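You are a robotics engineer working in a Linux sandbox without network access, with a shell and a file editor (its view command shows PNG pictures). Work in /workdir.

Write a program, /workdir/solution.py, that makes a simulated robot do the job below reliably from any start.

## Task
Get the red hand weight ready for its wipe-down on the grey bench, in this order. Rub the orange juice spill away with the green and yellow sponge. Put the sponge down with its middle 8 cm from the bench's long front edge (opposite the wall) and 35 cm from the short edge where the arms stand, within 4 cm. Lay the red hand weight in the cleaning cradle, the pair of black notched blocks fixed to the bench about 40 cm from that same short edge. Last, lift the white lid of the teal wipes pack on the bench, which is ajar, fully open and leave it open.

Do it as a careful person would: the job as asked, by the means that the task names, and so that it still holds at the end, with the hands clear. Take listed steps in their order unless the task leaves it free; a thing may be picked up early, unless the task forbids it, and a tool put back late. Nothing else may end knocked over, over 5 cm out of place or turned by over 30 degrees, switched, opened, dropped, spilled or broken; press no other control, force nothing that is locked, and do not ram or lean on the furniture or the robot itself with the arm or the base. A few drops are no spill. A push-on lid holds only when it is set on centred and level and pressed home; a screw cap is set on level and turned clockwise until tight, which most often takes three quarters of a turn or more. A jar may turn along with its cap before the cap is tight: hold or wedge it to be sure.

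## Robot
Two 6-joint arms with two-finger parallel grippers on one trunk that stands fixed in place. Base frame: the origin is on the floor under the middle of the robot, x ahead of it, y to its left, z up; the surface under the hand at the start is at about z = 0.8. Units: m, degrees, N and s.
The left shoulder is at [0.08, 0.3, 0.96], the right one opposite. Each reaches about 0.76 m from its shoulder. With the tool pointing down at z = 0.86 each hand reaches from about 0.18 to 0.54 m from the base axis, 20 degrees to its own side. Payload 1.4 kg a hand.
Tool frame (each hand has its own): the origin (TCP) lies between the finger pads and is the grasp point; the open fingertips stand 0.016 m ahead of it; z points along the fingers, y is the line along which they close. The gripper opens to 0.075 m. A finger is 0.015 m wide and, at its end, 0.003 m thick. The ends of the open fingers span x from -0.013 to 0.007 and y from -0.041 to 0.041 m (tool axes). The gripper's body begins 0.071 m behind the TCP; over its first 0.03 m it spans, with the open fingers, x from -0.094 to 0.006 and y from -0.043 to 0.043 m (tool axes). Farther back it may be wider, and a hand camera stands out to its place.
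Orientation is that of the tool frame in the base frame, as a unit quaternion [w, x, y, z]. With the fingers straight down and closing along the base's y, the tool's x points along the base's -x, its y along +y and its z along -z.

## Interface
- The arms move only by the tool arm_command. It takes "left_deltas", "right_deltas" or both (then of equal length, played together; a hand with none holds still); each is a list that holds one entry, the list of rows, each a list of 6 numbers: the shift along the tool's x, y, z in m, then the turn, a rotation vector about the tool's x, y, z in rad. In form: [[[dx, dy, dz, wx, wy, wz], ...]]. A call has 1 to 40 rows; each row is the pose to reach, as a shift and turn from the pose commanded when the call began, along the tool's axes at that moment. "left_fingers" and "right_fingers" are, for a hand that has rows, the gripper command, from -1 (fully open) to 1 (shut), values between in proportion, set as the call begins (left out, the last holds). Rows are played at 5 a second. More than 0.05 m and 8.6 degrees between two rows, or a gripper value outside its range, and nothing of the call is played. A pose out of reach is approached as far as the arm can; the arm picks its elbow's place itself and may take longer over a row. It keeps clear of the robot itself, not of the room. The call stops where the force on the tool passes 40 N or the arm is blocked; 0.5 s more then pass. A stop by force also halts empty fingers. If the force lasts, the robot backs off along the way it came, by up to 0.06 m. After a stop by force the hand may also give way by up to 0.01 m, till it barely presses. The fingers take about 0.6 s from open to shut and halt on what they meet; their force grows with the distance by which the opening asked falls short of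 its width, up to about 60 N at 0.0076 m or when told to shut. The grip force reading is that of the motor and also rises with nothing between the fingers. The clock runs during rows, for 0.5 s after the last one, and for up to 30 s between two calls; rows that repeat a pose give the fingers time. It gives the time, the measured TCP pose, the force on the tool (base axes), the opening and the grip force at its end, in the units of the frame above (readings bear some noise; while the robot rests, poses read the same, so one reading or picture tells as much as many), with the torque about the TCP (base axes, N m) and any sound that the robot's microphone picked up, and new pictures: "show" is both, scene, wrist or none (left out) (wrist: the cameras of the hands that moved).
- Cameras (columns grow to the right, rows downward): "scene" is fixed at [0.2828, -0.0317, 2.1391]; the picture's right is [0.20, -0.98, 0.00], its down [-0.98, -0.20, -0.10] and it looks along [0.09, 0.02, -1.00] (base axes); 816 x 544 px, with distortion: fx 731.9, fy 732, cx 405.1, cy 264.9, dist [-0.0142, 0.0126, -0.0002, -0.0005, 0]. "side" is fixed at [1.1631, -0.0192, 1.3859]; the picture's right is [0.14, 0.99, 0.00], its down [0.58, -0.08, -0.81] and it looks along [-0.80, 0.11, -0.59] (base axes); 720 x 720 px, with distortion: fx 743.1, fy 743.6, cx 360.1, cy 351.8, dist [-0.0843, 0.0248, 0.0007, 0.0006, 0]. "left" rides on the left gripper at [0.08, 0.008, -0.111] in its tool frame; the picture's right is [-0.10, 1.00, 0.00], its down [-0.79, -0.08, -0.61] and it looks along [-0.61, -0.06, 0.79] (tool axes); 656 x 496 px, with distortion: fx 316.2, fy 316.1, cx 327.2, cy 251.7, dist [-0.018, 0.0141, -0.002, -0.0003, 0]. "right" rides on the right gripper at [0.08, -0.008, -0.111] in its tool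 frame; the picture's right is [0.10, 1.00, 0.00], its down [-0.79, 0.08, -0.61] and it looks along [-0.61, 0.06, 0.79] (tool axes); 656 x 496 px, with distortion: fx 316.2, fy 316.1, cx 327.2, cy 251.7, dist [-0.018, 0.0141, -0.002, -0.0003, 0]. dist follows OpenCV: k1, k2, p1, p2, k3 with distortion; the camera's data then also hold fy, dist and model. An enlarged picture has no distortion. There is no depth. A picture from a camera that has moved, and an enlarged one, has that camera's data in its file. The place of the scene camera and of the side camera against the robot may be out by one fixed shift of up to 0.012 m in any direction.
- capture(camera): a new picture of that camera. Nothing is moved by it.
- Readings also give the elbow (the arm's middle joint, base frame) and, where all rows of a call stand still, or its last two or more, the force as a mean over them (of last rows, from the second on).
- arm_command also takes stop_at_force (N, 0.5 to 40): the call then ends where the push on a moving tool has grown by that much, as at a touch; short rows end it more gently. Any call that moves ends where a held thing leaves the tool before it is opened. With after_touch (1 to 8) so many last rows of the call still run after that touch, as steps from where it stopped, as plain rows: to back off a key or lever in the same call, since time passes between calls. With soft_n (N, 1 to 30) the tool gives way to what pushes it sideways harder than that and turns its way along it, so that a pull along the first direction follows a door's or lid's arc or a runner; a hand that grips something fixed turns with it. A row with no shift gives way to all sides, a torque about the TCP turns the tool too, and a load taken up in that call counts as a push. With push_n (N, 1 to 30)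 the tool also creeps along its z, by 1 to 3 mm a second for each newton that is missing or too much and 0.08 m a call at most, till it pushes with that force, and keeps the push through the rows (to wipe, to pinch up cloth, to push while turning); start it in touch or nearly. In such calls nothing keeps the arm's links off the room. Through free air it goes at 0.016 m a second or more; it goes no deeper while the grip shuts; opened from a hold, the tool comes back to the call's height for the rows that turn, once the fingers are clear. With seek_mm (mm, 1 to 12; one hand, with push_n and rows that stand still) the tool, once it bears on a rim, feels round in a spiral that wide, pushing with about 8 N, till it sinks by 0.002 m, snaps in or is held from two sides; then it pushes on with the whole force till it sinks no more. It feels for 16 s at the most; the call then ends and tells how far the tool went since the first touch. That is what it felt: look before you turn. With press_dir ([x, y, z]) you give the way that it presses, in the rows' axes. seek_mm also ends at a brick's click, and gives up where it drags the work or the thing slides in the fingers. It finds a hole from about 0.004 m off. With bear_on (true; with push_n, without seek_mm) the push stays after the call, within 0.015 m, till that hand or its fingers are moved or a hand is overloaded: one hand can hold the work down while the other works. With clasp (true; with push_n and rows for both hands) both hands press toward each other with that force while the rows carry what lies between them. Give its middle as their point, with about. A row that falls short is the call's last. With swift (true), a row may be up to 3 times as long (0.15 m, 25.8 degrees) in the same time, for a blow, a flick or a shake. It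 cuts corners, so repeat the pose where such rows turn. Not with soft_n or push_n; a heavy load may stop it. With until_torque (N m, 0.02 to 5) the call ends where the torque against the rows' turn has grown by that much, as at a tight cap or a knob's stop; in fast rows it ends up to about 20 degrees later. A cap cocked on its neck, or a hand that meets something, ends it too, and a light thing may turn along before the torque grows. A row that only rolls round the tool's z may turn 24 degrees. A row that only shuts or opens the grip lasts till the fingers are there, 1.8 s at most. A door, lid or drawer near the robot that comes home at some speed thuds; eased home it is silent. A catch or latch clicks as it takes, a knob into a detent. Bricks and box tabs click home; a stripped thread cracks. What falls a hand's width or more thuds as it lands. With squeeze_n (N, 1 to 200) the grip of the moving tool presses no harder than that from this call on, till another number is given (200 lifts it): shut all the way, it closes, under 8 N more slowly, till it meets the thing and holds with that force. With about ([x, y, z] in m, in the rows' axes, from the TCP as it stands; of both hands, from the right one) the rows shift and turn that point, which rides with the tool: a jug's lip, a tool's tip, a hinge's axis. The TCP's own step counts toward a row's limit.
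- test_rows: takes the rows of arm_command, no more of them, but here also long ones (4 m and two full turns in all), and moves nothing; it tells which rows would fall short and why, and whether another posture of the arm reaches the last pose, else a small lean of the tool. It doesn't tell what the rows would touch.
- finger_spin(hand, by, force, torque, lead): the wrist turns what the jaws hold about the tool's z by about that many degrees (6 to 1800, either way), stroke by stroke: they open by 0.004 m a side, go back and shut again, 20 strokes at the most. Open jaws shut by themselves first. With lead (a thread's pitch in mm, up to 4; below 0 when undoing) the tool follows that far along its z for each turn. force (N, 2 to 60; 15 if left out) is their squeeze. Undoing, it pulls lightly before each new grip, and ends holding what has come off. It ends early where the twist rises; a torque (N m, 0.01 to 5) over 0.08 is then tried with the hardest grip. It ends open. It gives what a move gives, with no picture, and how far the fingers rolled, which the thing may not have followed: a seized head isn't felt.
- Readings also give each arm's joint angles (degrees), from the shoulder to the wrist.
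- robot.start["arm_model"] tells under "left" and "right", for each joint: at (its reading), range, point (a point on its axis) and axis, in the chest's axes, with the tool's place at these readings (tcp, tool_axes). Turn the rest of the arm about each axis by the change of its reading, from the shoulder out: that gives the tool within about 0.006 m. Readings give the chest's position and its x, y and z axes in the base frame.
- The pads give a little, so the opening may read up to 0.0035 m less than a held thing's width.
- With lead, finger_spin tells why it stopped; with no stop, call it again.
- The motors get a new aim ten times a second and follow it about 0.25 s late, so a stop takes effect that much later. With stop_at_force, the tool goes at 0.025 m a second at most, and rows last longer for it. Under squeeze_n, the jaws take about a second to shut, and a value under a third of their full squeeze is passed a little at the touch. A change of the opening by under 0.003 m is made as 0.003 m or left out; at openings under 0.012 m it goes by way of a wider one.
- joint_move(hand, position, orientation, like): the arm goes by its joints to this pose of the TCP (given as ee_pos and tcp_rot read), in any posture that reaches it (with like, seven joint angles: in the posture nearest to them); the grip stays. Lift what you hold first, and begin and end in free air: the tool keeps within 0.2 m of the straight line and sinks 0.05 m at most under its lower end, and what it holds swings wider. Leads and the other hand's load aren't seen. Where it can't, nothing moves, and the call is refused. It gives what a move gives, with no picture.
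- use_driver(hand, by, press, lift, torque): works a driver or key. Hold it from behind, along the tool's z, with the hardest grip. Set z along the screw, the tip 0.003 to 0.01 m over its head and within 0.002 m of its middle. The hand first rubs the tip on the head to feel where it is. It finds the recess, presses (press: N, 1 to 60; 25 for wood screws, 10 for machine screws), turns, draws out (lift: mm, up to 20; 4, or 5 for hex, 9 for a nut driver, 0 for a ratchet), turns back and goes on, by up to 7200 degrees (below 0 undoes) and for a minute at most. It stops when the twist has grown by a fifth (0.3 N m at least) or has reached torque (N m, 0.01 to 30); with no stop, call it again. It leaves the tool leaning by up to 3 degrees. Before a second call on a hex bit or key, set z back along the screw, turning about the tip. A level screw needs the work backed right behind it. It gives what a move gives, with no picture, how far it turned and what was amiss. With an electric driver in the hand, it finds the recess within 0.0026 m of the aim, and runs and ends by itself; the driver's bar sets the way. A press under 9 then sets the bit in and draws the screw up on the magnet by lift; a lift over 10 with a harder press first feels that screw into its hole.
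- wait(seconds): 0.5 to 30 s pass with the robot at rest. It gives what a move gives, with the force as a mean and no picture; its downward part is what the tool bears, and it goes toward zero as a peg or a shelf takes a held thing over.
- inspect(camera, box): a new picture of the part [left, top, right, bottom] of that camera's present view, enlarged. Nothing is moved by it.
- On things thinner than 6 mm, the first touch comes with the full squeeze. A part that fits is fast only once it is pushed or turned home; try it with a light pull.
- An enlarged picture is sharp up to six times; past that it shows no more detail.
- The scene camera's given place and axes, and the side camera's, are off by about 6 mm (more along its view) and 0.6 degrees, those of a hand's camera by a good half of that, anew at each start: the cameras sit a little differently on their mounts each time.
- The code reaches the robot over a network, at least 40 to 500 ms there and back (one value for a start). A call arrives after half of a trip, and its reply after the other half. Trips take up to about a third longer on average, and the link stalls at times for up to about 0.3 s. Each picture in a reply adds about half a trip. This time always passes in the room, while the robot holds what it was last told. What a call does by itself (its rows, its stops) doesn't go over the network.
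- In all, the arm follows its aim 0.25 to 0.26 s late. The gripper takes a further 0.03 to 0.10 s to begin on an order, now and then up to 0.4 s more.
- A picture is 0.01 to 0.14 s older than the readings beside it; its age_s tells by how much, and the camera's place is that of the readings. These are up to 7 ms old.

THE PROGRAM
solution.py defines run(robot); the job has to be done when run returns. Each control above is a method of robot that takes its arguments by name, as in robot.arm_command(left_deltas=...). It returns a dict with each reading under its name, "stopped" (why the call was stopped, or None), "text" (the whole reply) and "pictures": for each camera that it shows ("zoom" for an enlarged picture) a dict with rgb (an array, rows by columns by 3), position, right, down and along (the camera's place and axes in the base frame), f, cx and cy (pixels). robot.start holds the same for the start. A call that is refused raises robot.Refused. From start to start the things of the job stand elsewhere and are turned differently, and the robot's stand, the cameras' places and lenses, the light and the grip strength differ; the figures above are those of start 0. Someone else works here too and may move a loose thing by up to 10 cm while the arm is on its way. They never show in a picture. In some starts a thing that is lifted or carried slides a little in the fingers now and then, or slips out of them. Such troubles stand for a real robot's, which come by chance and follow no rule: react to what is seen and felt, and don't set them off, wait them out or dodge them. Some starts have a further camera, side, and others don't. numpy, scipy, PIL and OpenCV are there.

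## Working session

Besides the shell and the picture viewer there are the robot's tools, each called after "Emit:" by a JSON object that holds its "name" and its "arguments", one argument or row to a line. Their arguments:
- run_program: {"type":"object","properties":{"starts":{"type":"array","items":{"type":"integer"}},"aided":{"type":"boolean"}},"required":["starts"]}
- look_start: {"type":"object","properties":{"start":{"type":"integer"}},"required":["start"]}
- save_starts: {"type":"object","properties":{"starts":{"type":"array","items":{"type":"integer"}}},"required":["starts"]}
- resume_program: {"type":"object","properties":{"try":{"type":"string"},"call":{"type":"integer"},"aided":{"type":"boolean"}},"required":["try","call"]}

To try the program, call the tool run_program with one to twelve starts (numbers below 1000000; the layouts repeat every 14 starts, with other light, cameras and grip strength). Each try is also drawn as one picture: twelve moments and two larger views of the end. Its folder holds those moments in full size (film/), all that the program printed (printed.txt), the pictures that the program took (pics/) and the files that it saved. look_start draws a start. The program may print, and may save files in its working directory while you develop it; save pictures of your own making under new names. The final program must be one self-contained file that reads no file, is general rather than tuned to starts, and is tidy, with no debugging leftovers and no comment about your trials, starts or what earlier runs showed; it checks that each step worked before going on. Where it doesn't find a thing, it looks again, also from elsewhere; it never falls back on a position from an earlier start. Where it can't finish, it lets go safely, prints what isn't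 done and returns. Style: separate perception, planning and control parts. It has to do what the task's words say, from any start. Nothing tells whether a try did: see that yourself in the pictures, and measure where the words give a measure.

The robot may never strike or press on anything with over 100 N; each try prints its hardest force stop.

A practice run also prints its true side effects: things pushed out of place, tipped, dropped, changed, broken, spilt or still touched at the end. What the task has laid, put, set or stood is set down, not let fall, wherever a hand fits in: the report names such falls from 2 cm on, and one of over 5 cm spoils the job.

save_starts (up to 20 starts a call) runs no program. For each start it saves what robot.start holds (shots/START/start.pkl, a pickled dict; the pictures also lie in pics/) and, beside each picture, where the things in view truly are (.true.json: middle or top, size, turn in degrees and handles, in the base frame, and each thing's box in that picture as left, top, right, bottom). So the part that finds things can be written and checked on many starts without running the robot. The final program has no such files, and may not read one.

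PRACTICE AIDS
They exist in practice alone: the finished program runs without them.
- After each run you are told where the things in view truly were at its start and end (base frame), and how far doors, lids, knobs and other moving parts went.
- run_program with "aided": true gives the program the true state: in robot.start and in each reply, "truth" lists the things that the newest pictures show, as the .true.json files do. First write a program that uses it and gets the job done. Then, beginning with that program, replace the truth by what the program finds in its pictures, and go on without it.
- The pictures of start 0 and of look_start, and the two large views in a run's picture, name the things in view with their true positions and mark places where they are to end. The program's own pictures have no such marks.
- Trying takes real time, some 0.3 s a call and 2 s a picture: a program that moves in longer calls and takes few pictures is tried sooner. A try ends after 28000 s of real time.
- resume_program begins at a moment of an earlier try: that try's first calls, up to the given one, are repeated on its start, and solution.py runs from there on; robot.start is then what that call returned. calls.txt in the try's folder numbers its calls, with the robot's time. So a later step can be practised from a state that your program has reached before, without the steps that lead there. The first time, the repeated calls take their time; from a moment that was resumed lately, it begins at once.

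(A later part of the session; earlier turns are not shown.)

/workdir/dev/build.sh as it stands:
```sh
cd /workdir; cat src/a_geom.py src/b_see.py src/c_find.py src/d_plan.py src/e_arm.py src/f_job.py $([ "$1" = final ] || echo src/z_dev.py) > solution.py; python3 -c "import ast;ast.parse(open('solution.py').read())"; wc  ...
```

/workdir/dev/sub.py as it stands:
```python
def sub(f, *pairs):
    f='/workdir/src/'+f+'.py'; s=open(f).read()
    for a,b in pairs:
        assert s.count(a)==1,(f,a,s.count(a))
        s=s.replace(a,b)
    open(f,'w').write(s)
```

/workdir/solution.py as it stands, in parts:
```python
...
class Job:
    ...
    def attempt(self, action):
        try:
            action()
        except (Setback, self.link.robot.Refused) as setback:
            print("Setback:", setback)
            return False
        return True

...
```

```bash
cd /workdir; cat > dev/montage.py <<'E'
import sys,glob,cv2,numpy as np,os
runs=sorted(sum([glob.glob(f'/workdir/runs/{a}_start*') for a in sys.argv[2:]],[]))
tiles=[]
for r in runs:
    f=sorted(glob.glob(r+'/film/*.png'))[-1]; im=cv2.imread(f); h,w=im.shape[:2]
    c=im[int(.08*h):int(.85*h),int(.25*w):int(.85*w)]; c=cv2.resize(c,(320,274),interpolation=cv2.INTER_AREA)
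    cv2.putText(c,os.path.basename(r),(3,14),0,.45,(0,255,255),1); tiles.append(c)
while len(tiles)%4: tiles.append(np.zeros_like(tiles[0]))
cv2.imwrite(sys.argv[1],np.vstack([np.hstack(tiles[i:i+4]) for i in range(0,len(tiles),4)]))
E
python3 dev/montage.py /tmp/m039.png 039; for r in runs/03[789]_start*; do echo -n "$(basename $r | cut -c10-):$(grep -c '\] wipe' $r/trace.txt)/$(grep -c '\] bring_weight' $r/trace.txt) "; done
```

```text
210:1/1 211:1/3 212:1/2 213:1/1 214:1/1 215:1/4 223:1/1 224:1/1 225:1/1 226:1/2 227:1/3 237:1/1 216:1/4 217:1/2 218:1/2 219:1/2 220:1/6 221:1/5 222:1/2 228:1/2 229:1/4 230:1/2 231:1/2 232:1/2 233:1/3 234:1/2 235:2/2 236:1/2 240:2/2 243:1/2 244:1/2 245:1/1 248:1/4 249:2/3 262:1/2 263:1/3 
```

View /tmp/m039.png

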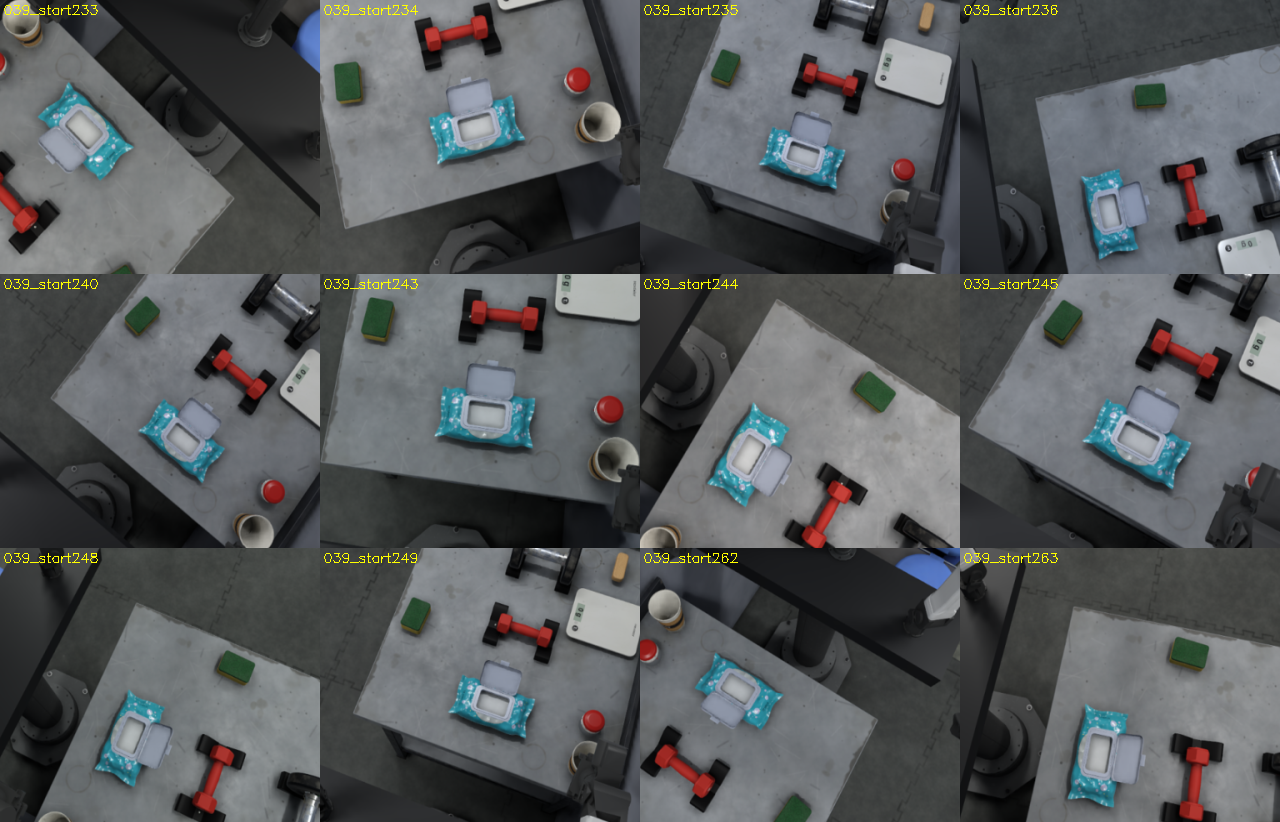

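```bash
cd /workdir/dev; python3 - <<'E'
from sub import sub
sub('f_job',('''    def attempt(self, action):
        try:
            action()
        except (Setback, self.link.robot.Refused) as setback:
''','''    def attempt(self, action):
        """Whether the action went through. A refused call or a picture that can't be evaluated is a setback too."""
        try:
            action()
        except (Setback, self.link.robot.Refused, ValueError, cv2.error) as setback:
'''))
E
cd /workdir; sh dev/build.sh final; awk 'length($0)>120' solution.py; grep -n -i "open(\|pickle\|truth\|debug\|trial\|print(" solution.py; grep -n "#" solution.py | cut -c1-130; cp solution.py bak/final_040.py
```

```text
1618 solution.py
346:def footprint(view, mask, z):
395:    pieces = [(mask, footprint(view, mask, BENCH_Z + 0.025)[0]) for mask in masks]
401:        middle, long, wide, yaw = footprint(view, mask, BENCH_Z + 0.025)
425:    blocks = [(mask, *footprint(view, mask, BENCH_Z + 0.012)) for mask in blobs(view.mask("black"), 200)]
1601:            print("Setback:", setback)
1614:        print("Not done: " + "; ".join(name for name, _ in self.to_do) if self.to_do else "All done.")
20:# ---------------------------------------------------------------- geometry
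102:    SOFTNESS = np.array([0.72, 0.72, 0.72, 5.73, 5.73, 5.73])  # degrees per N m
180:# ---------------------------------------------------------------- perception: pictures and outlines
182:# name: hue range (degrees), least saturation, least chroma as a share of the bench's brightness
279:# ---------------------------------------------------------------- perception: the things of the job
593:# ---------------------------------------------------------------- planning
810:# The sponge is taken across its width, the hand tilted as far as the spill's distance calls for.
936:# The weight is taken by its handle: the hand's tilt along it stays, its lean round it is free.
1041:# The lid is swung over by the tips of the shut fingers, slipped in under it.
1060:# ---------------------------------------------------------------- control: arms and cameras
1107:    FRICTION = np.array([0.18, 0.65, 0.5, 0.35, 0.3, 0.3])  # degrees
1108:    DRAG = 0.5  # of the push on the bench
1306:# ---------------------------------------------------------------- control: the job
1325:    # Looking
1412:    # Moving
1502:    # The steps
1594:    # The whole
```

Emit:
{"name": "run_program", "arguments": {
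  "starts": [308,309,310,311,312,313,314,315,316,317,318,319]
}}

```text
start 308: the program ran to its end; ended at 147 s after 72 calls; force stops 0; side effects: none; picture: runs/040_start308/film.png
truly, at the start (base frame, m): sponge middle [0.564, 0.278, 0.816]; hand weight middle [0.441, 0.162, 0.826], turned -100.0 degrees; right cleaning cradle top [0.68, -0.06, 0.804], turned 90.0 degrees; bench wipes pack lid middle [0.437, -0.045, 0.873], turned to 30.0 degrees (shut 0.0, open 150.0); dial middle [0.48, -0.33, 0.848], turned to 0.0 degrees (shut 0.0, open 355.0); kitchen timer middle [0.48, -0.33, 0.817], turned -180.0 degrees; paper cup middle [0.36, -0.33, 0.856], turned 90.0 degrees; wet wipe middle [0.43, -0.045, 0.834], its own corners [[0.448, 0.035, 0.833], [0.412, 0.035, 0.834], [0.412, -0.125, 0.834], [0.448, -0.125, 0.833]], 39% lying open; kitchen scale tare button middle [0.745, -0.214, 0.819], slid to -0.0 (shut 0.0, open 0.002); wipes pack middle [0.43, -0.045, 0.823], turned 180.0 degrees; kitchen scale middle [0.8, -0.3, 0.809], turned 180.0 degrees; right bench drawer middle [0.577, 0.17, 0.66], slid to 0.0 (shut 0.0, open 0.36)
truly, at the end (base frame, m): sponge middle [0.63, 0.255, 0.816]; cleaning bench top top [0.98, -0.04, 0.8], turned 90.0 degrees; hand weight middle [0.68, -0.059, 0.832], turned 0.0 degrees; right cleaning cradle top [0.68, -0.06, 0.804], turned 90.0 degrees; bench wipes pack lid middle [0.504, -0.045, 0.865], turned to 150.0 degrees (shut 0.0, open 150.0); paper cup middle [0.36, -0.33, 0.856], turned 90.0 degrees; dial middle [0.48, -0.33, 0.848], turned to 0.0 degrees (shut 0.0, open 355.0); kitchen timer middle [0.48, -0.33, 0.817], turned -180.0 degrees; wet wipe middle [0.432, -0.045, 0.834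], its own corners [[0.45, 0.035, 0.833], [0.414, 0.035, 0.834], [0.414, -0.125, 0.834], [0.45, -0.125, 0.833]], 39% lying open; wipes pack middle [0.431, -0.045, 0.823], turned -180.0 degrees
truly, parts that move: bench wipes pack lid turns from 0 (shut) to 150 (open) degrees: 30 at the start, 30 to 150 on the way, 150 at the end; dial turns from 0 (shut) to 355 (open) degrees: 0 at the start, 0 to 0 on the way, 0 at the end; kitchen scale tare button slides from 0 (shut) to 2 (open) mm: -0 at the start, -0 to -0 on the way, -0 at the end; right bench drawer slides from 0 (shut) to 360 (open) mm: 0 at the start, 0 to 0 on the way, 0 at the end; middle bench drawer slides from 0 (shut) to 360 (open) mm: 0 at the start, 0 to 0 on the way, 0 at the end
All done.

start 309: the program ran to its end; ended at 163 s after 75 calls; force stops 0; side effects: none; picture: runs/040_start309/film.png
truly, at the start (base frame, m): sponge middle [0.555, 0.287, 0.816]; cleaning bench top top [0.98, -0.04, 0.8], turned 90.0 degrees; hand weight middle [0.352, 0.177, 0.826], turned 151.0 degrees; right cleaning cradle top [0.68, -0.06, 0.804], turned 90.0 degrees; bench wipes pack lid middle [0.437, -0.045, 0.873], turned to 30.0 degrees (shut 0.0, open 150.0); dial middle [0.48, -0.33, 0.848], turned to 0.3 degrees (shut 0.0, open 355.0); kitchen timer middle [0.48, -0.33, 0.817], turned -180.0 degrees; paper cup middle [0.36, -0.33, 0.856], turned 90.0 degrees; wet wipe middle [0.43, -0.045, 0.834], its own corners [[0.448, 0.035, 0.833], [0.412, 0.035, 0.834], [0.412, -0.125, 0.834], [0.448, -0.125, 0.833]], 39% lying open; kitchen scale tare button middle [0.745, -0.214, 0.819], slid to -0.0 (shut 0.0, open 0.002); wipes pack middle [0.43, -0.045, 0.823], turned 180.0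 degrees; kitchen scale middle [0.8, -0.3, 0.809], turned 180.0 degrees
truly, at the end (base frame, m): sponge middle [0.625, 0.263, 0.816]; cleaning bench top top [0.98, -0.04, 0.8], turned 90.0 degrees; hand weight middle [0.678, -0.057, 0.833], turned 179.0 degrees; right cleaning cradle top [0.68, -0.06, 0.804], turned 90.0 degrees; bench wipes pack lid middle [0.506, -0.045, 0.865], turned to 150.0 degrees (shut 0.0, open 150.0); paper cup middle [0.36, -0.33, 0.856], turned 90.0 degrees; dial middle [0.48, -0.33, 0.848], turned to 0.3 degrees (shut 0.0, open 355.0); kitchen timer middle [0.48, -0.33, 0.817], turned -180.0 degrees; wet wipe middle [0.433, -0.045, 0.834], its own corners [[0.451, 0.035, 0.833], [0.415, 0.035, 0.834], [0.415, -0.125, 0.834], [0.451, -0.125, 0.833]], 39% lying open; wipes pack middle [0.433, -0.045, 0.823], turned 180.0 degrees
truly, parts that move: bench wipes pack lid turns from 0 (shut) to 150 (open) degrees: 30 at the start, 30 to 150 on the way, 150 at the end; dial turns from 0 (shut) to 355 (open) degrees: 0.3 at the start, 0.3 to 0.3 on the way, 0.3 at the end; kitchen scale tare button slides from 0 (shut) to 2 (open) mm: -0 at the start, -0 to -0 on the way, -0 at the end; right bench drawer slides from 0 (shut) to 360 (open) mm: 0 at the start, 0 to 0 on the way, 0 at the end; middle bench drawer slides from 0 (shut) to 360 (open) mm: 0 at the start, 0 to 0 on the way, 0 at the end
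All done.

start 310: the program ran to its end; ended at 204 s after 95 calls; force stops 0; side effects: none; picture: runs/040_start310/film.png
truly, at the start (base frame, m): sponge middle [0.639, 0.237, 0.816]; cleaning bench top top [1.03, -0.09, 0.8], turned 90.0 degrees; hand weight middle [0.447, 0.115, 0.826], turned 2.0 degrees; right cleaning cradle top [0.73, -0.11, 0.804], turned 90.0 degrees; bench wipes pack lid middle [0.487, -0.095, 0.873], turned to 30.0 degrees (shut 0.0, open 150.0); paper cup middle [0.41, -0.38, 0.856], turned 90.0 degrees; dial middle [0.53, -0.38, 0.848], turned to 0.0 degrees (shut 0.0, open 355.0); kitchen timer middle [0.53, -0.38, 0.817], turned -180.0 degrees; wet wipe middle [0.48, -0.095, 0.834], its own corners [[0.498, -0.015, 0.833], [0.462, -0.015, 0.834], [0.462, -0.175, 0.834], [0.498, -0.175, 0.833]], 39% lying open; wipes pack middle [0.48, -0.095, 0.823], turned 180.0 degrees; right bench drawer middle [0.627, 0.12, 0.66], slid to 0.0 (shut 0.0, open 0.36)
truly, at the end (base frame, m): sponge middle [0.697, 0.22, 0.816]; cleaning bench top top [1.03, -0.09, 0.8], turned 90.0 degrees; hand weight middle [0.729, -0.115, 0.833], turned -2.0 degrees; right cleaning cradle top [0.73, -0.11, 0.804], turned 90.0 degrees; bench wipes pack lid middle [0.554, -0.095, 0.865], turned to 150.0 degrees (shut 0.0, open 150.0); paper cup middle [0.41, -0.38, 0.856], turned 90.0 degrees; dial middle [0.53, -0.38, 0.848], turned to 0.0 degrees (shut 0.0, open 355.0); kitchen timer middle [0.53, -0.38, 0.817], turned -180.0 degrees; wet wipe middle [0.482, -0.095, 0.834], its own corners [[0.5, -0.015, 0.833], [0.464, -0.015, 0.834], [0.464, -0.175, 0.834], [0.5, -0.175, 0.833]], 39% lying open; wipes pack middle [0.482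, -0.095, 0.823], turned 180.0 degrees
truly, parts that move: bench wipes pack lid turns from 0 (shut) to 150 (open) degrees: 30 at the start, 30 to 150 on the way, 150 at the end; dial turns from 0 (shut) to 355 (open) degrees: 0 at the start, 0 to 0 on the way, 0 at the end; right bench drawer slides from 0 (shut) to 360 (open) mm: 0 at the start, 0 to 0 on the way, 0 at the end; middle bench drawer slides from 0 (shut) to 360 (open) mm: 0 at the start, 0 to 0 on the way, 0 at the end; kitchen scale tare button slides from 0 (shut) to 2 (open) mm: -0 at the start, -0 to -0 on the way, -0 at the end
Setback: the weight has been moved
All done.

start 311: the program ran to its end; ended at 141 s after 72 calls; force stops 0; side effects: none; picture: runs/040_start311/film.png
truly, at the start (base frame, m): sponge middle [0.618, 0.23, 0.816]; hand weight middle [0.376, 0.136, 0.826], turned -28.0 degrees; right cleaning cradle top [0.68, -0.11, 0.804], turned 90.0 degrees; bench wipes pack lid middle [0.437, -0.095, 0.873], turned to 30.0 degrees (shut 0.0, open 150.0); dial middle [0.48, -0.38, 0.848], turned to 0.0 degrees (shut 0.0, open 355.0); kitchen timer middle [0.48, -0.38, 0.817], turned -180.0 degrees; paper cup middle [0.36, -0.38, 0.856], turned 90.0 degrees; wet wipe middle [0.43, -0.095, 0.834], its own corners [[0.448, -0.015, 0.833], [0.412, -0.015, 0.834], [0.412, -0.175, 0.834], [0.448, -0.175, 0.833]], 39% lying open; wipes pack middle [0.43, -0.095, 0.823], turned 180.0 degrees; kitchen scale tare button middle [0.745, -0.264, 0.819], slid to -0.0 (shut 0.0, open 0.002); kitchen scale middle [0.8, -0.35, 0.809], turned 180.0 degrees; right bench drawer middle [0.577, 0.12, 0.66], slid to 0.0 (shut 0.0, open 0.36)
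truly, at the end (base frame, m): sponge middle [0.63, 0.207, 0.816]; hand weight middle [0.68, -0.117, 0.833], turned -2.0 degrees; right cleaning cradle top [0.68, -0.11, 0.804], turned 90.0 degrees; bench wipes pack lid middle [0.506, -0.095, 0.865], turned to 150.0 degrees (shut 0.0, open 150.0); paper cup middle [0.36, -0.38, 0.856], turned 90.0 degrees; dial middle [0.48, -0.38, 0.848], turned to 0.0 degrees (shut 0.0, open 355.0); kitchen timer middle [0.48, -0.38, 0.817], turned -180.0 degrees; wet wipe middle [0.433, -0.095, 0.834], its own corners [[0.452, -0.015, 0.833], [0.416, -0.015, 0.834], [0.415, -0.175, 0.834], [0.451, -0.175, 0.833]], 39% lying open; wipes pack middle [0.433, -0.095, 0.823], turned 180.0 degrees
truly, parts that move: bench wipes pack lid turns from 0 (shut) to 150 (open) degrees: 30 at the start, 30 to 150 on the way, 150 at the end; dial turns from 0 (shut) to 355 (open) degrees: 0 at the start, 0 to 0 on the way, 0 at the end; kitchen scale tare button slides from 0 (shut) to 2 (open) mm: -0 at the start, -0 to -0 on the way, -0 at the end; right bench drawer slides from 0 (shut) to 360 (open) mm: 0 at the start, 0 to 0 on the way, 0 at the end; middle bench drawer slides from 0 (shut) to 360 (open) mm: 0 at the start, 0 to 0 on the way, 0 at the end
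All done.

start 312: the program ran to its end; ended at 204 s after 91 calls; force stops 0; side effects: none; picture: runs/040_start312/film.png
truly, at the start (base frame, m): sponge middle [0.647, 0.221, 0.816]; cleaning bench top top [0.98, -0.09, 0.8], turned 90.0 degrees; hand weight middle [0.416, 0.17, 0.826], turned -59.0 degrees; right cleaning cradle top [0.68, -0.11, 0.804], turned 90.0 degrees; bench wipes pack lid middle [0.437, -0.095, 0.873], turned to 30.0 degrees (shut 0.0, open 150.0); dial middle [0.48, -0.38, 0.848], turned to 0.0 degrees (shut 0.0, open 355.0); kitchen timer middle [0.48, -0.38, 0.817], turned -180.0 degrees; paper cup middle [0.36, -0.38, 0.856], turned 90.0 degrees; wet wipe middle [0.43, -0.095, 0.834], its own corners [[0.448, -0.015, 0.833], [0.412, -0.015, 0.834], [0.412, -0.175, 0.834], [0.448, -0.175, 0.833]], 39% lying open; wipes pack middle [0.43, -0.095, 0.823], turned 180.0 degrees; kitchen scale tare button middle [0.745, -0.264, 0.819], slid to -0.0 (shut 0.0, open 0.002); kitchen scale middle [0.8, -0.35, 0.809], turned 180.0 degrees; right bench drawer middle [0.577, 0.12, 0.66], slid to 0.0 (shut 0.0, open 0.36)
truly, at the end (base frame, m): sponge middle [0.624, 0.205, 0.816]; cleaning bench top top [0.98, -0.09, 0.8], turned 90.0 degrees; hand weight middle [0.678, -0.106, 0.833], turned 179.0 degrees; right cleaning cradle top [0.68, -0.11, 0.804], turned 90.0 degrees; bench wipes pack lid middle [0.508, -0.094, 0.865], turned to 150.0 degrees (shut 0.0, open 150.0); paper cup middle [0.36, -0.38, 0.856], turned 90.0 degrees; dial middle [0.48, -0.38, 0.848], turned to 0.0 degrees (shut 0.0, open 355.0); kitchen timer middle [0.48, -0.38, 0.817], turned -180.0 degrees; wet wipe middle [0.436, -0.095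, 0.834], its own corners [[0.453, -0.015, 0.833], [0.417, -0.015, 0.834], [0.419, -0.175, 0.834], [0.455, -0.175, 0.833]], 39% lying open; wipes pack middle [0.436, -0.095, 0.823], turned -180.0 degrees
truly, parts that move: bench wipes pack lid turns from 0 (shut) to 150 (open) degrees: 30 at the start, 30 to 150 on the way, 150 at the end; dial turns from 0 (shut) to 355 (open) degrees: 0 at the start, 0 to 0 on the way, 0 at the end; kitchen scale tare button slides from 0 (shut) to 2 (open) mm: -0 at the start, -0 to -0 on the way, -0 at the end; right bench drawer slides from 0 (shut) to 360 (open) mm: 0 at the start, 0 to 0 on the way, 0 at the end
All done.

start 313: the program ran to its end; ended at 203 s after 89 calls; force stops 0; side effects: none; picture: runs/040_start313/film.png
truly, at the start (base frame, m): sponge middle [0.603, 0.294, 0.816]; hand weight middle [0.416, 0.213, 0.826], turned -108.0 degrees; right cleaning cradle top [0.73, -0.06, 0.804], turned 90.0 degrees; bench wipes pack lid middle [0.487, -0.045, 0.873], turned to 30.0 degrees (shut 0.0, open 150.0); paper cup middle [0.41, -0.33, 0.856], turned 90.0 degrees; dial middle [0.53, -0.33, 0.848], turned to 0.0 degrees (shut 0.0, open 355.0); kitchen timer middle [0.53, -0.33, 0.817], turned -180.0 degrees; wet wipe middle [0.48, -0.045, 0.834], its own corners [[0.498, 0.035, 0.833], [0.462, 0.035, 0.834], [0.462, -0.125, 0.834], [0.498, -0.125, 0.833]], 39% lying open; wipes pack middle [0.48, -0.045, 0.823], turned 180.0 degrees; right bench drawer middle [0.627, 0.17, 0.66], slid to 0.0 (shut 0.0, open 0.36)
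truly, at the end (base frame, m): sponge middle [0.682, 0.256, 0.816]; hand weight middle [0.729, -0.06, 0.832], turned 180.0 degrees; right cleaning cradle top [0.73, -0.06, 0.804], turned 90.0 degrees; bench wipes pack lid middle [0.555, -0.045, 0.865], turned to 150.0 degrees (shut 0.0, open 150.0); paper cup middle [0.41, -0.33, 0.856], turned 90.0 degrees; dial middle [0.53, -0.33, 0.848], turned to 0.0 degrees (shut 0.0, open 355.0); kitchen timer middle [0.53, -0.33, 0.817], turned -180.0 degrees; wet wipe middle [0.482, -0.045, 0.834], its own corners [[0.5, 0.035, 0.833], [0.464, 0.035, 0.834], [0.465, -0.125, 0.834], [0.5, -0.125, 0.833]], 39% lying open; wipes pack middle [0.482, -0.045, 0.823], turned -180.0 degrees
truly, parts that move: bench wipes pack lid turns from 0 (shut) to 150 (open) degrees: 30 at the start, 30 to 150 on the way, 150 at the end; dial turns from 0 (shut) to 355 (open) degrees: 0 at the start, 0 to 0 on the way, 0 at the end; right bench drawer slides from 0 (shut) to 360 (open) mm: 0 at the start, 0 to 0 on the way, 0 at the end; middle bench drawer slides from 0 (shut) to 360 (open) mm: 0 at the start, 0 to 0 on the way, 0 at the end; kitchen scale tare button slides from 0 (shut) to 2 (open) mm: -0 at the start, -0 to -0 on the way, -0 at the end
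All done.

start 314: the program ran to its end; ended at 229 s after 116 calls; force stops 0; side effects: none; picture: runs/040_start314/film.png
truly, at the start (base frame, m): sponge middle [0.673, 0.244, 0.816]; hand weight middle [0.431, 0.118, 0.826], turned 36.0 degrees; right cleaning cradle top [0.73, -0.11, 0.804], turned 90.0 degrees; bench wipes pack lid middle [0.487, -0.095, 0.873], turned to 30.0 degrees (shut 0.0, open 150.0); paper cup middle [0.41, -0.38, 0.856], turned 90.0 degrees; dial middle [0.53, -0.38, 0.848], turned to 0.0 degrees (shut 0.0, open 355.0); kitchen timer middle [0.53, -0.38, 0.817], turned -180.0 degrees; wet wipe middle [0.48, -0.095, 0.834], its own corners [[0.498, -0.015, 0.833], [0.462, -0.015, 0.834], [0.462, -0.175, 0.834], [0.498, -0.175, 0.833]], 39% lying open; wipes pack middle [0.48, -0.095, 0.823], turned 180.0 degrees; right bench drawer middle [0.627, 0.12, 0.66], slid to 0.0 (shut 0.0, open 0.36)
truly, at the end (base frame, m): sponge middle [0.684, 0.211, 0.816]; hand weight middle [0.73, -0.114, 0.832], turned 0.0 degrees; right cleaning cradle top [0.73, -0.11, 0.804], turned 90.0 degrees; bench wipes pack lid middle [0.555, -0.095, 0.865], turned to 149.9 degrees (shut 0.0, open 150.0); paper cup middle [0.41, -0.38, 0.856], turned 90.0 degrees; dial middle [0.53, -0.38, 0.848], turned to 0.0 degrees (shut 0.0, open 355.0); kitchen timer middle [0.53, -0.38, 0.817], turned -180.0 degrees; wet wipe middle [0.483, -0.095, 0.834], its own corners [[0.5, -0.015, 0.833], [0.464, -0.016, 0.834], [0.466, -0.175, 0.834], [0.502, -0.175, 0.833]], 41% lying open; wipes pack middle [0.483, -0.095, 0.823], turned -180.0 degrees
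truly, parts that move: bench wipes pack lid turns from 0 (shut) to 150 (open) degrees: 30 at the start, 30 to 150 on the way, 149.9 at the end; dial turns from 0 (shut) to 355 (open) degrees: 0 at the start, 0 to 0 on the way, 0 at the end; right bench drawer slides from 0 (shut) to 360 (open) mm: 0 at the start, 0 to 0 on the way, 0 at the end; middle bench drawer slides from 0 (shut) to 360 (open) mm: 0 at the start, 0 to 0 on the way, 0 at the end; kitchen scale tare button slides from 0 (shut) to 2 (open) mm: -0 at the start, -0 to -0 on the way, -0 at the end
Setback: the weight has been moved
All done.

start 315: the program ran to its end; ended at 229 s after 101 calls; force stops 0; side effects: none; picture: runs/040_start315/film.png
truly, at the start (base frame, m): sponge middle [0.47, 0.136, 0.816]; hand weight middle [0.362, 0.151, 0.826], turned -174.0 degrees; right cleaning cradle top [0.68, -0.11, 0.804], turned 90.0 degrees; bench wipes pack lid middle [0.437, -0.095, 0.873], turned to 30.0 degrees (shut 0.0, open 150.0); dial middle [0.48, -0.38, 0.848], turned to 0.0 degrees (shut 0.0, open 355.0); kitchen timer middle [0.48, -0.38, 0.817], turned -180.0 degrees; paper cup middle [0.36, -0.38, 0.856], turned 90.0 degrees; wet wipe middle [0.43, -0.095, 0.834], its own corners [[0.448, -0.015, 0.833], [0.412, -0.015, 0.834], [0.412, -0.175, 0.834], [0.448, -0.175, 0.833]], 39% lying open; wipes pack middle [0.43, -0.095, 0.823], turned 180.0 degrees; kitchen scale tare button middle [0.745, -0.264, 0.819], slid to -0.0 (shut 0.0, open 0.002); kitchen scale middle [0.8, -0.35, 0.809], turned 180.0 degrees; right bench drawer middle [0.577, 0.12, 0.66], slid to 0.0 (shut 0.0, open 0.36)
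truly, at the end (base frame, m): sponge middle [0.632, 0.212, 0.816]; hand weight middle [0.677, -0.11, 0.833], turned 178.0 degrees; right cleaning cradle top [0.68, -0.11, 0.804], turned 90.0 degrees; bench wipes pack lid middle [0.506, -0.095, 0.865], turned to 150.0 degrees (shut 0.0, open 150.0); paper cup middle [0.36, -0.38, 0.856], turned 90.0 degrees; dial middle [0.48, -0.38, 0.848], turned to 0.0 degrees (shut 0.0, open 355.0); kitchen timer middle [0.48, -0.38, 0.817], turned -180.0 degrees; wet wipe middle [0.433, -0.095, 0.834], its own corners [[0.451, -0.015, 0.833], [0.415, -0.015, 0.834], [0.415, -0.175, 0.834], [0.451, -0.175, 0.833]], 40% lying open; wipes pack middle [0.433, -0.095, 0.823], turned 180.0 degrees
truly, parts that move: bench wipes pack lid turns from 0 (shut) to 150 (open) degrees: 30 at the start, 30 to 150 on the way, 150 at the end; dial turns from 0 (shut) to 355 (open) degrees: 0 at the start, 0 to 0 on the way, 0 at the end; kitchen scale tare button slides from 0 (shut) to 2 (open) mm: -0 at the start, -0 to -0 on the way, -0 at the end; right bench drawer slides from 0 (shut) to 360 (open) mm: 0 at the start, 0 to 0 on the way, 0 at the end
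All done.

start 316: the program ran to its end; ended at 219 s after 95 calls; force stops 0; side effects: none; picture: runs/040_start316/film.png
truly, at the start (base frame, m): sponge middle [0.567, 0.156, 0.816]; cleaning bench top top [1.03, -0.14, 0.8], turned 90.0 degrees; hand weight middle [0.384, 0.102, 0.826], turned 23.0 degrees; right cleaning cradle top [0.73, -0.16, 0.804], turned 90.0 degrees; bench wipes pack lid middle [0.487, -0.145, 0.873], turned to 30.0 degrees (shut 0.0, open 150.0); paper cup middle [0.41, -0.43, 0.856], turned 90.0 degrees; wet wipe middle [0.48, -0.145, 0.834], its own corners [[0.498, -0.065, 0.833], [0.462, -0.065, 0.834], [0.462, -0.225, 0.834], [0.498, -0.225, 0.833]], 39% lying open; wipes pack middle [0.48, -0.145, 0.823], turned 180.0 degrees; dial middle [0.53, -0.43, 0.848], turned to 0.0 degrees (shut 0.0, open 355.0); kitchen timer middle [0.53, -0.43, 0.817], turned -180.0 degrees; right bench drawer middle [0.627, 0.07, 0.66], slid to 0.0 (shut 0.0, open 0.36); kitchen scale tare button middle [0.795, -0.314, 0.819], slid to -0.0 (shut 0.0, open 0.002)
truly, at the end (base frame, m): sponge middle [0.68, 0.166, 0.816]; cleaning bench top top [1.03, -0.14, 0.8], turned 90.0 degrees; hand weight middle [0.727, -0.167, 0.833], turned 0.0 degrees; right cleaning cradle top [0.73, -0.16, 0.804], turned 90.0 degrees; bench wipes pack lid middle [0.558, -0.144, 0.865], turned to 150.0 degrees (shut 0.0, open 150.0); paper cup middle [0.41, -0.43, 0.856], turned 90.0 degrees; wet wipe middle [0.485, -0.146, 0.834], its own corners [[0.502, -0.065, 0.833], [0.466, -0.066, 0.834], [0.469, -0.226, 0.834], [0.505, -0.225, 0.833]], 39% lying open; wipes pack middle [0.485, -0.145, 0.823], turned -179.0 degrees; dial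 middle [0.53, -0.43, 0.848], turned to 0.0 degrees (shut 0.0, open 355.0); kitchen timer middle [0.53, -0.43, 0.817], turned -180.0 degrees
truly, parts that move: bench wipes pack lid turns from 0 (shut) to 150 (open) degrees: 30 at the start, 30 to 150 on the way, 150 at the end; dial turns from 0 (shut) to 355 (open) degrees: 0 at the start, 0 to 0 on the way, 0 at the end; right bench drawer slides from 0 (shut) to 360 (open) mm: 0 at the start, 0 to 0 on the way, 0 at the end; kitchen scale tare button slides from 0 (shut) to 2 (open) mm: -0 at the start, -0 to -0 on the way, -0 at the end
Setback: the weight has been moved
Setback: stopped in row 14 (right hand): the held thing left the tool; the commanded pose is now the measured one
All done.

start 317: the program ran to its end; ended at 159 s after 67 calls; force stops 0; side effects: none; picture: runs/040_start317/film.png
truly, at the start (base frame, m): sponge middle [0.386, 0.164, 0.816]; hand weight middle [0.42, 0.05, 0.826], turned 90.0 degrees; right cleaning cradle top [0.68, -0.16, 0.804], turned 90.0 degrees; bench wipes pack lid middle [0.437, -0.145, 0.873], turned to 30.0 degrees (shut 0.0, open 150.0); paper cup middle [0.36, -0.43, 0.856], turned 90.0 degrees; dial middle [0.48, -0.43, 0.848], turned to 0.0 degrees (shut 0.0, open 355.0); wet wipe middle [0.43, -0.145, 0.834], its own corners [[0.448, -0.065, 0.833], [0.412, -0.065, 0.834], [0.412, -0.225, 0.834], [0.448, -0.225, 0.833]], 39% lying open; wipes pack middle [0.43, -0.145, 0.823], turned 180.0 degrees; kitchen timer middle [0.48, -0.43, 0.817], turned -180.0 degrees; kitchen scale tare button middle [0.745, -0.314, 0.819], slid to -0.0 (shut 0.0, open 0.002); right bench drawer middle [0.577, 0.07, 0.66], slid to 0.0 (shut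 0.0, open 0.36); kitchen scale middle [0.8, -0.4, 0.809], turned 180.0 degrees
truly, at the end (base frame, m): sponge middle [0.64, 0.155, 0.816]; cleaning bench top top [0.98, -0.14, 0.8], turned 90.0 degrees; hand weight middle [0.527, -0.194, 0.826], turned 6.0 degrees; right cleaning cradle top [0.68, -0.16, 0.804], turned 90.0 degrees; bench wipes pack lid middle [0.436, -0.145, 0.873], turned to 30.0 degrees (shut 0.0, open 150.0); paper cup middle [0.36, -0.43, 0.856], turned 90.0 degrees; wet wipe middle [0.429, -0.145, 0.834], its own corners [[0.447, -0.065, 0.833], [0.411, -0.065, 0.834], [0.412, -0.225, 0.834], [0.448, -0.225, 0.833]], 39% lying open; dial middle [0.48, -0.43, 0.848], turned to 0.0 degrees (shut 0.0, open 355.0); wipes pack middle [0.429, -0.145, 0.823], turned -180.0 degrees; kitchen timer middle [0.48, -0.43, 0.817], turned -180.0 degrees
truly, parts that move: bench wipes pack lid turns from 0 (shut) to 150 (open) degrees: 30 at the start, 30 to 30 on the way, 30 at the end; dial turns from 0 (shut) to 355 (open) degrees: 0 at the start, 0 to 0 on the way, 0 at the end; kitchen scale tare button slides from 0 (shut) to 2 (open) mm: -0 at the start, -0 to -0 on the way, -0 at the end; right bench drawer slides from 0 (shut) to 360 (open) mm: 0 at the start, 0 to 0 on the way, 0 at the end
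Setback: stopped in row 32 (right hand): the held thing left the tool; the commanded pose is now the measured one
Setback: the weight is hard to reach
Setback: the weight is hard to reach
Setback: the weight is hard to reach
Setback: the weight is hard to reach
Setback: the weight is hard to reach
Setback: the weight is hard to reach
Setback: the weight is hard to reach
Setback: the weight is hard to reach
Setback: the weight is hard to reach
Not done: lay the weight in the cradle; open the lid

start 318: the program ran to its end; ended at 355 s after 141 calls; force stops 0; side effects: none; picture: runs/040_start318/film.png
truly, at the start (base frame, m): sponge middle [0.68, 0.262, 0.816]; hand weight middle [0.476, 0.274, 0.826], turned 13.0 degrees; right cleaning cradle top [0.73, -0.06, 0.804], turned 90.0 degrees; bench wipes pack lid middle [0.487, -0.045, 0.873], turned to 30.0 degrees (shut 0.0, open 150.0); paper cup middle [0.41, -0.33, 0.856], turned 90.0 degrees; dial middle [0.53, -0.33, 0.848], turned to 0.0 degrees (shut 0.0, open 355.0); kitchen timer middle [0.53, -0.33, 0.817], turned -180.0 degrees; wet wipe middle [0.48, -0.045, 0.834], its own corners [[0.498, 0.035, 0.833], [0.462, 0.035, 0.834], [0.462, -0.125, 0.834], [0.498, -0.125, 0.833]], 39% lying open; wipes pack middle [0.48, -0.045, 0.823], turned 180.0 degrees; right bench drawer middle [0.627, 0.17, 0.66], slid to 0.0 (shut 0.0, open 0.36)
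truly, at the end (base frame, m): sponge middle [0.686, 0.251, 0.816]; hand weight middle [0.731, -0.057, 0.833], turned -4.0 degrees; right cleaning cradle top [0.73, -0.06, 0.804], turned 90.0 degrees; bench wipes pack lid middle [0.554, -0.045, 0.865], turned to 150.0 degrees (shut 0.0, open 150.0); paper cup middle [0.41, -0.33, 0.856], turned 90.0 degrees; dial middle [0.53, -0.33, 0.848], turned to 0.0 degrees (shut 0.0, open 355.0); kitchen timer middle [0.53, -0.33, 0.817], turned -180.0 degrees; wet wipe middle [0.482, -0.045, 0.834], its own corners [[0.5, 0.035, 0.833], [0.464, 0.035, 0.834], [0.464, -0.125, 0.834], [0.5, -0.125, 0.833]], 39% lying open; wipes pack middle [0.482, -0.045, 0.823], turned -180.0 degrees
truly, parts that move: bench wipes pack lid turns from 0 (shut) to 150 (open) degrees: 30 at the start, 30 to 150 on the way, 150 at the end; dial turns from 0 (shut) to 355 (open) degrees: 0 at the start, 0 to 0 on the way, 0 at the end; right bench drawer slides from 0 (shut) to 360 (open) mm: 0 at the start, 0 to 0 on the way, 0 at the end; kitchen scale tare button slides from 0 (shut) to 2 (open) mm: -0 at the start, -0 to -0 on the way, -0 at the end
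Setback: the weight has been moved
Setback: stopped in row 8 (left hand): the held thing left the tool; the commanded pose is now the measured one
All done.

start 319: the program ran to its end; ended at 184 s after 83 calls; force stops 0; side effects: none; picture: runs/040_start319/film.png
truly, at the start (base frame, m): sponge middle [0.52, 0.125, 0.816]; cleaning bench top top [1.03, -0.04, 0.8], turned 90.0 degrees; hand weight middle [0.442, 0.274, 0.826], turned -168.0 degrees; right cleaning cradle top [0.73, -0.06, 0.804], turned 90.0 degrees; bench wipes pack lid middle [0.487, -0.045, 0.873], turned to 30.0 degrees (shut 0.0, open 150.0); paper cup middle [0.41, -0.33, 0.856], turned 90.0 degrees; dial middle [0.53, -0.33, 0.848], turned to 0.0 degrees (shut 0.0, open 355.0); kitchen timer middle [0.53, -0.33, 0.817], turned -180.0 degrees; wet wipe middle [0.48, -0.045, 0.834], its own corners [[0.498, 0.035, 0.833], [0.462, 0.035, 0.834], [0.462, -0.125, 0.834], [0.498, -0.125, 0.833]], 39% lying open; wipes pack middle [0.48, -0.045, 0.823], turned 180.0 degrees; right bench drawer middle [0.627, 0.17, 0.66], slid to 0.0 (shut 0.0, open 0.36)
truly, at the end (base frame, m): sponge middle [0.673, 0.263, 0.816]; cleaning bench top top [1.03, -0.04, 0.8], turned 90.0 degrees; hand weight middle [0.73, -0.067, 0.832], turned 180.0 degrees; right cleaning cradle top [0.73, -0.06, 0.804], turned 90.0 degrees; bench wipes pack lid middle [0.555, -0.045, 0.865], turned to 150.0 degrees (shut 0.0, open 150.0); paper cup middle [0.41, -0.33, 0.856], turned 90.0 degrees; dial middle [0.53, -0.33, 0.848], turned to 0.0 degrees (shut 0.0, open 355.0); kitchen timer middle [0.53, -0.33, 0.817], turned -180.0 degrees; wet wipe middle [0.482, -0.046, 0.834],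 its own corners [[0.5, 0.035, 0.833], [0.464, 0.034, 0.834], [0.465, -0.126, 0.834], [0.501, -0.125, 0.833]], 41% lying open; wipes pack middle [0.482, -0.045, 0.823], turned -179.0 degrees
truly, parts that move: bench wipes pack lid turns from 0 (shut) to 150 (open) degrees: 30 at the start, 30 to 150 on the way, 150 at the end; dial turns from 0 (shut) to 355 (open) degrees: 0 at the start, 0 to 0 on the way, 0 at the end; right bench drawer slides from 0 (shut) to 360 (open) mm: 0 at the start, 0 to 0 on the way, 0 at the end; kitchen scale tare button slides from 0 (shut) to 2 (open) mm: -0 at the start, -0 to -0 on the way, -0 at the end
All done.
```

View /workdir/runs/040_start317/film.png

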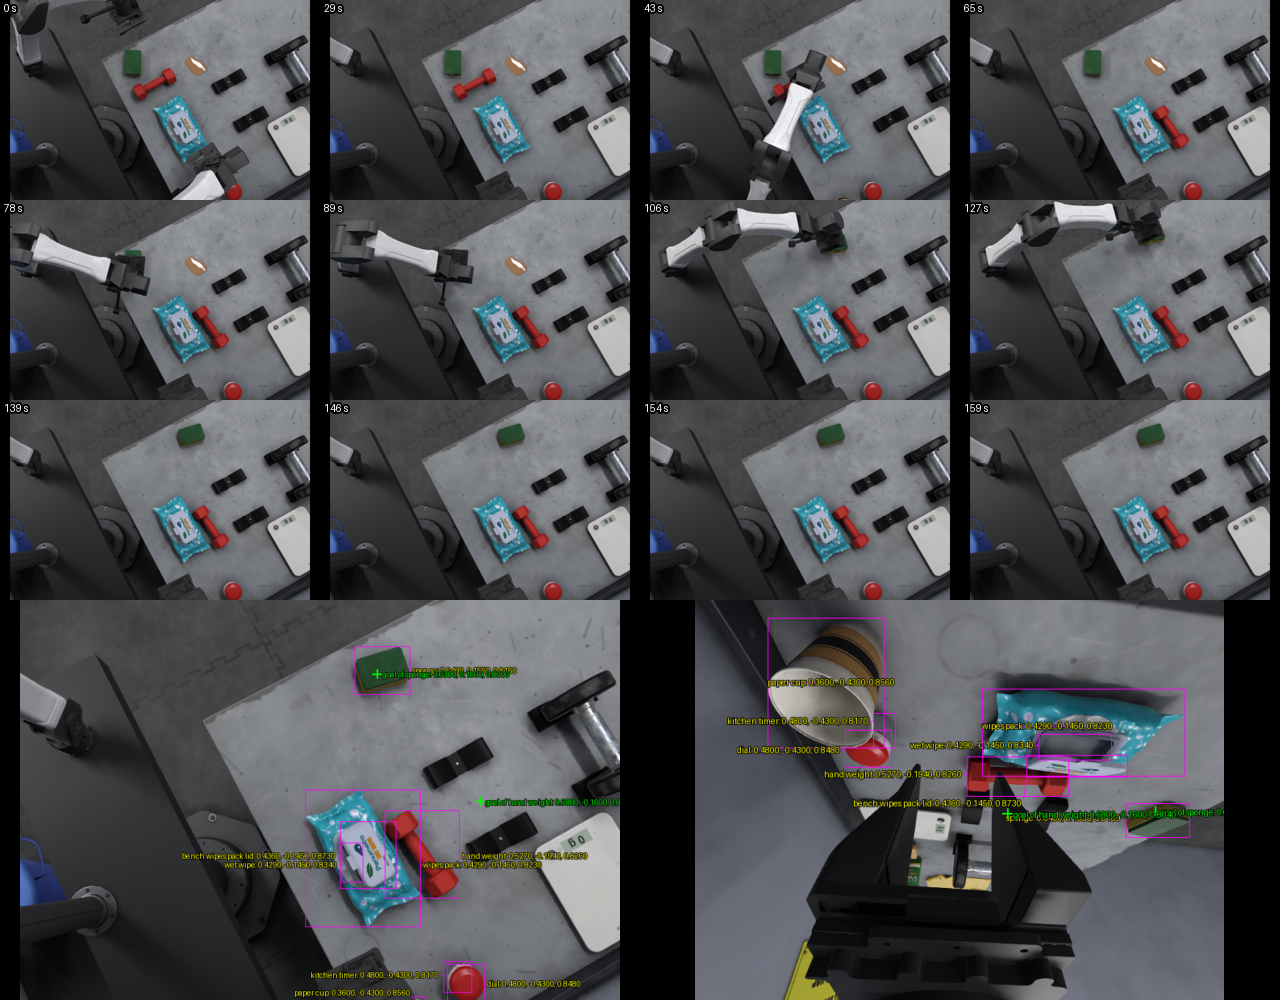

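```bash
cd /workdir; cut -c1-110 runs/040_start317/calls.txt | sed -n '30,50p'; ls runs/040_start317/pics | tail -22 | tr '\n' ' '
```

```text
30 82.4 s capture
31 83.4 s capture
32 85.3 s arm_command
33 86.3 s arm_command
34 88.7 s arm_command
35 89.0 s capture
36 92.1 s arm_command
37 99.9 s arm_command
38 106.2 s arm_command
39 112.7 s arm_command
40 119.4 s arm_command
41 122.8 s arm_command
42 123.1 s inspect
43 125.7 s arm_command
44 126.7 s arm_command
45 128.9 s arm_command
46 131.1 s arm_command
47 136.4 s arm_command
48 136.7 s capture
49 137.6 s inspect
50 139.0 s capture
071_zoom.json 071_zoom.png 072_scene.json 072_scene.png 073_zoom.json 073_zoom.png 074_scene.json 074_scene.png 075_zoom.json 075_zoom.png 076_scene.json 076_scene.png 077_zoom.json 077_zoom.png 078_scene.json 078_scene.png 079_zoom.json 079_zoom.png 080_scene.json 080_scene.png 081_zoom.json 081_zoom.png 
```

```bash
cd /workdir; sh dev/build.sh; sed -n '1,22p' runs/040_start317/calls.txt | tr '\n' ';'
```

```text
1699 solution.py
1 3.8 s arm_command;2 6.2 s arm_command;3 6.5 s capture;4 28.9 s arm_command;5 32.8 s arm_command;6 33.1 s capture;7 34.3 s capture;8 38.0 s arm_command;9 38.3 s capture;10 39.5 s capture;11 42.5 s arm_command;12 43.5 s arm_command;13 45.3 s arm_command;14 47.3 s arm_command;15 55.9 s arm_command;16 56.9 s arm_command;17 58.7 s arm_command;18 61.5 s arm_command;19 64.8 s arm_command;20 65.1 s capture;21 68.2 s arm_command;22 72.4 s arm_command;
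```

Emit:
{"name": "run_program", "arguments": {
  "starts": [317]
}}

```text
start 317: the program ran to its end; ended at 202 s after 82 calls; force stops 0; side effects: none; picture: runs/041_start317/film.png
truly, at the start (base frame, m): sponge middle [0.386, 0.164, 0.816]; hand weight middle [0.42, 0.05, 0.826], turned 90.0 degrees; right cleaning cradle top [0.68, -0.16, 0.804], turned 90.0 degrees; bench wipes pack lid middle [0.437, -0.145, 0.873], turned to 30.0 degrees (shut 0.0, open 150.0); paper cup middle [0.36, -0.43, 0.856], turned 90.0 degrees; dial middle [0.48, -0.43, 0.848], turned to 0.0 degrees (shut 0.0, open 355.0); wet wipe middle [0.43, -0.145, 0.834], its own corners [[0.448, -0.065, 0.833], [0.412, -0.065, 0.834], [0.412, -0.225, 0.834], [0.448, -0.225, 0.833]], 39% lying open; wipes pack middle [0.43, -0.145, 0.823], turned 180.0 degrees; kitchen timer middle [0.48, -0.43, 0.817], turned -180.0 degrees; kitchen scale tare button middle [0.745, -0.314, 0.819], slid to -0.0 (shut 0.0, open 0.002); right bench drawer middle [0.577, 0.07, 0.66], slid to 0.0 (shut 0.0, open 0.36); kitchen scale middle [0.8, -0.4, 0.809], turned 180.0 degrees
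truly, at the end (base frame, m): sponge middle [0.64, 0.155, 0.816]; hand weight middle [0.678, -0.171, 0.832], turned 180.0 degrees; right cleaning cradle top [0.68, -0.16, 0.804], turned 90.0 degrees; bench wipes pack lid middle [0.504, -0.145, 0.865], turned to 150.0 degrees (shut 0.0, open 150.0); paper cup middle [0.36, -0.43, 0.856], turned 90.0 degrees; wet wipe middle [0.432, -0.145, 0.834], its own corners [[0.45, -0.065, 0.833], [0.414, -0.065, 0.834], [0.414, -0.225, 0.834], [0.45, -0.225, 0.833]], 39% lying open; dial middle [0.48, -0.43, 0.848], turned to 0.0 degrees (shut 0.0, open 355.0); wipes pack middle [0.432, -0.145, 0.823], turned -180.0 degrees; kitchen timer middle [0.48, -0.43, 0.817], turned -180.0 degrees
truly, parts that move: bench wipes pack lid turns from 0 (shut) to 150 (open) degrees: 30 at the start, 30 to 150 on the way, 150 at the end; dial turns from 0 (shut) to 355 (open) degrees: 0 at the start, 0 to 0 on the way, 0 at the end; kitchen scale tare button slides from 0 (shut) to 2 (open) mm: -0 at the start, -0 to -0 on the way, -0 at the end; right bench drawer slides from 0 (shut) to 360 (open) mm: 0 at the start, 0 to 0 on the way, 0 at the end
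All done.
calls 82 real 448
```

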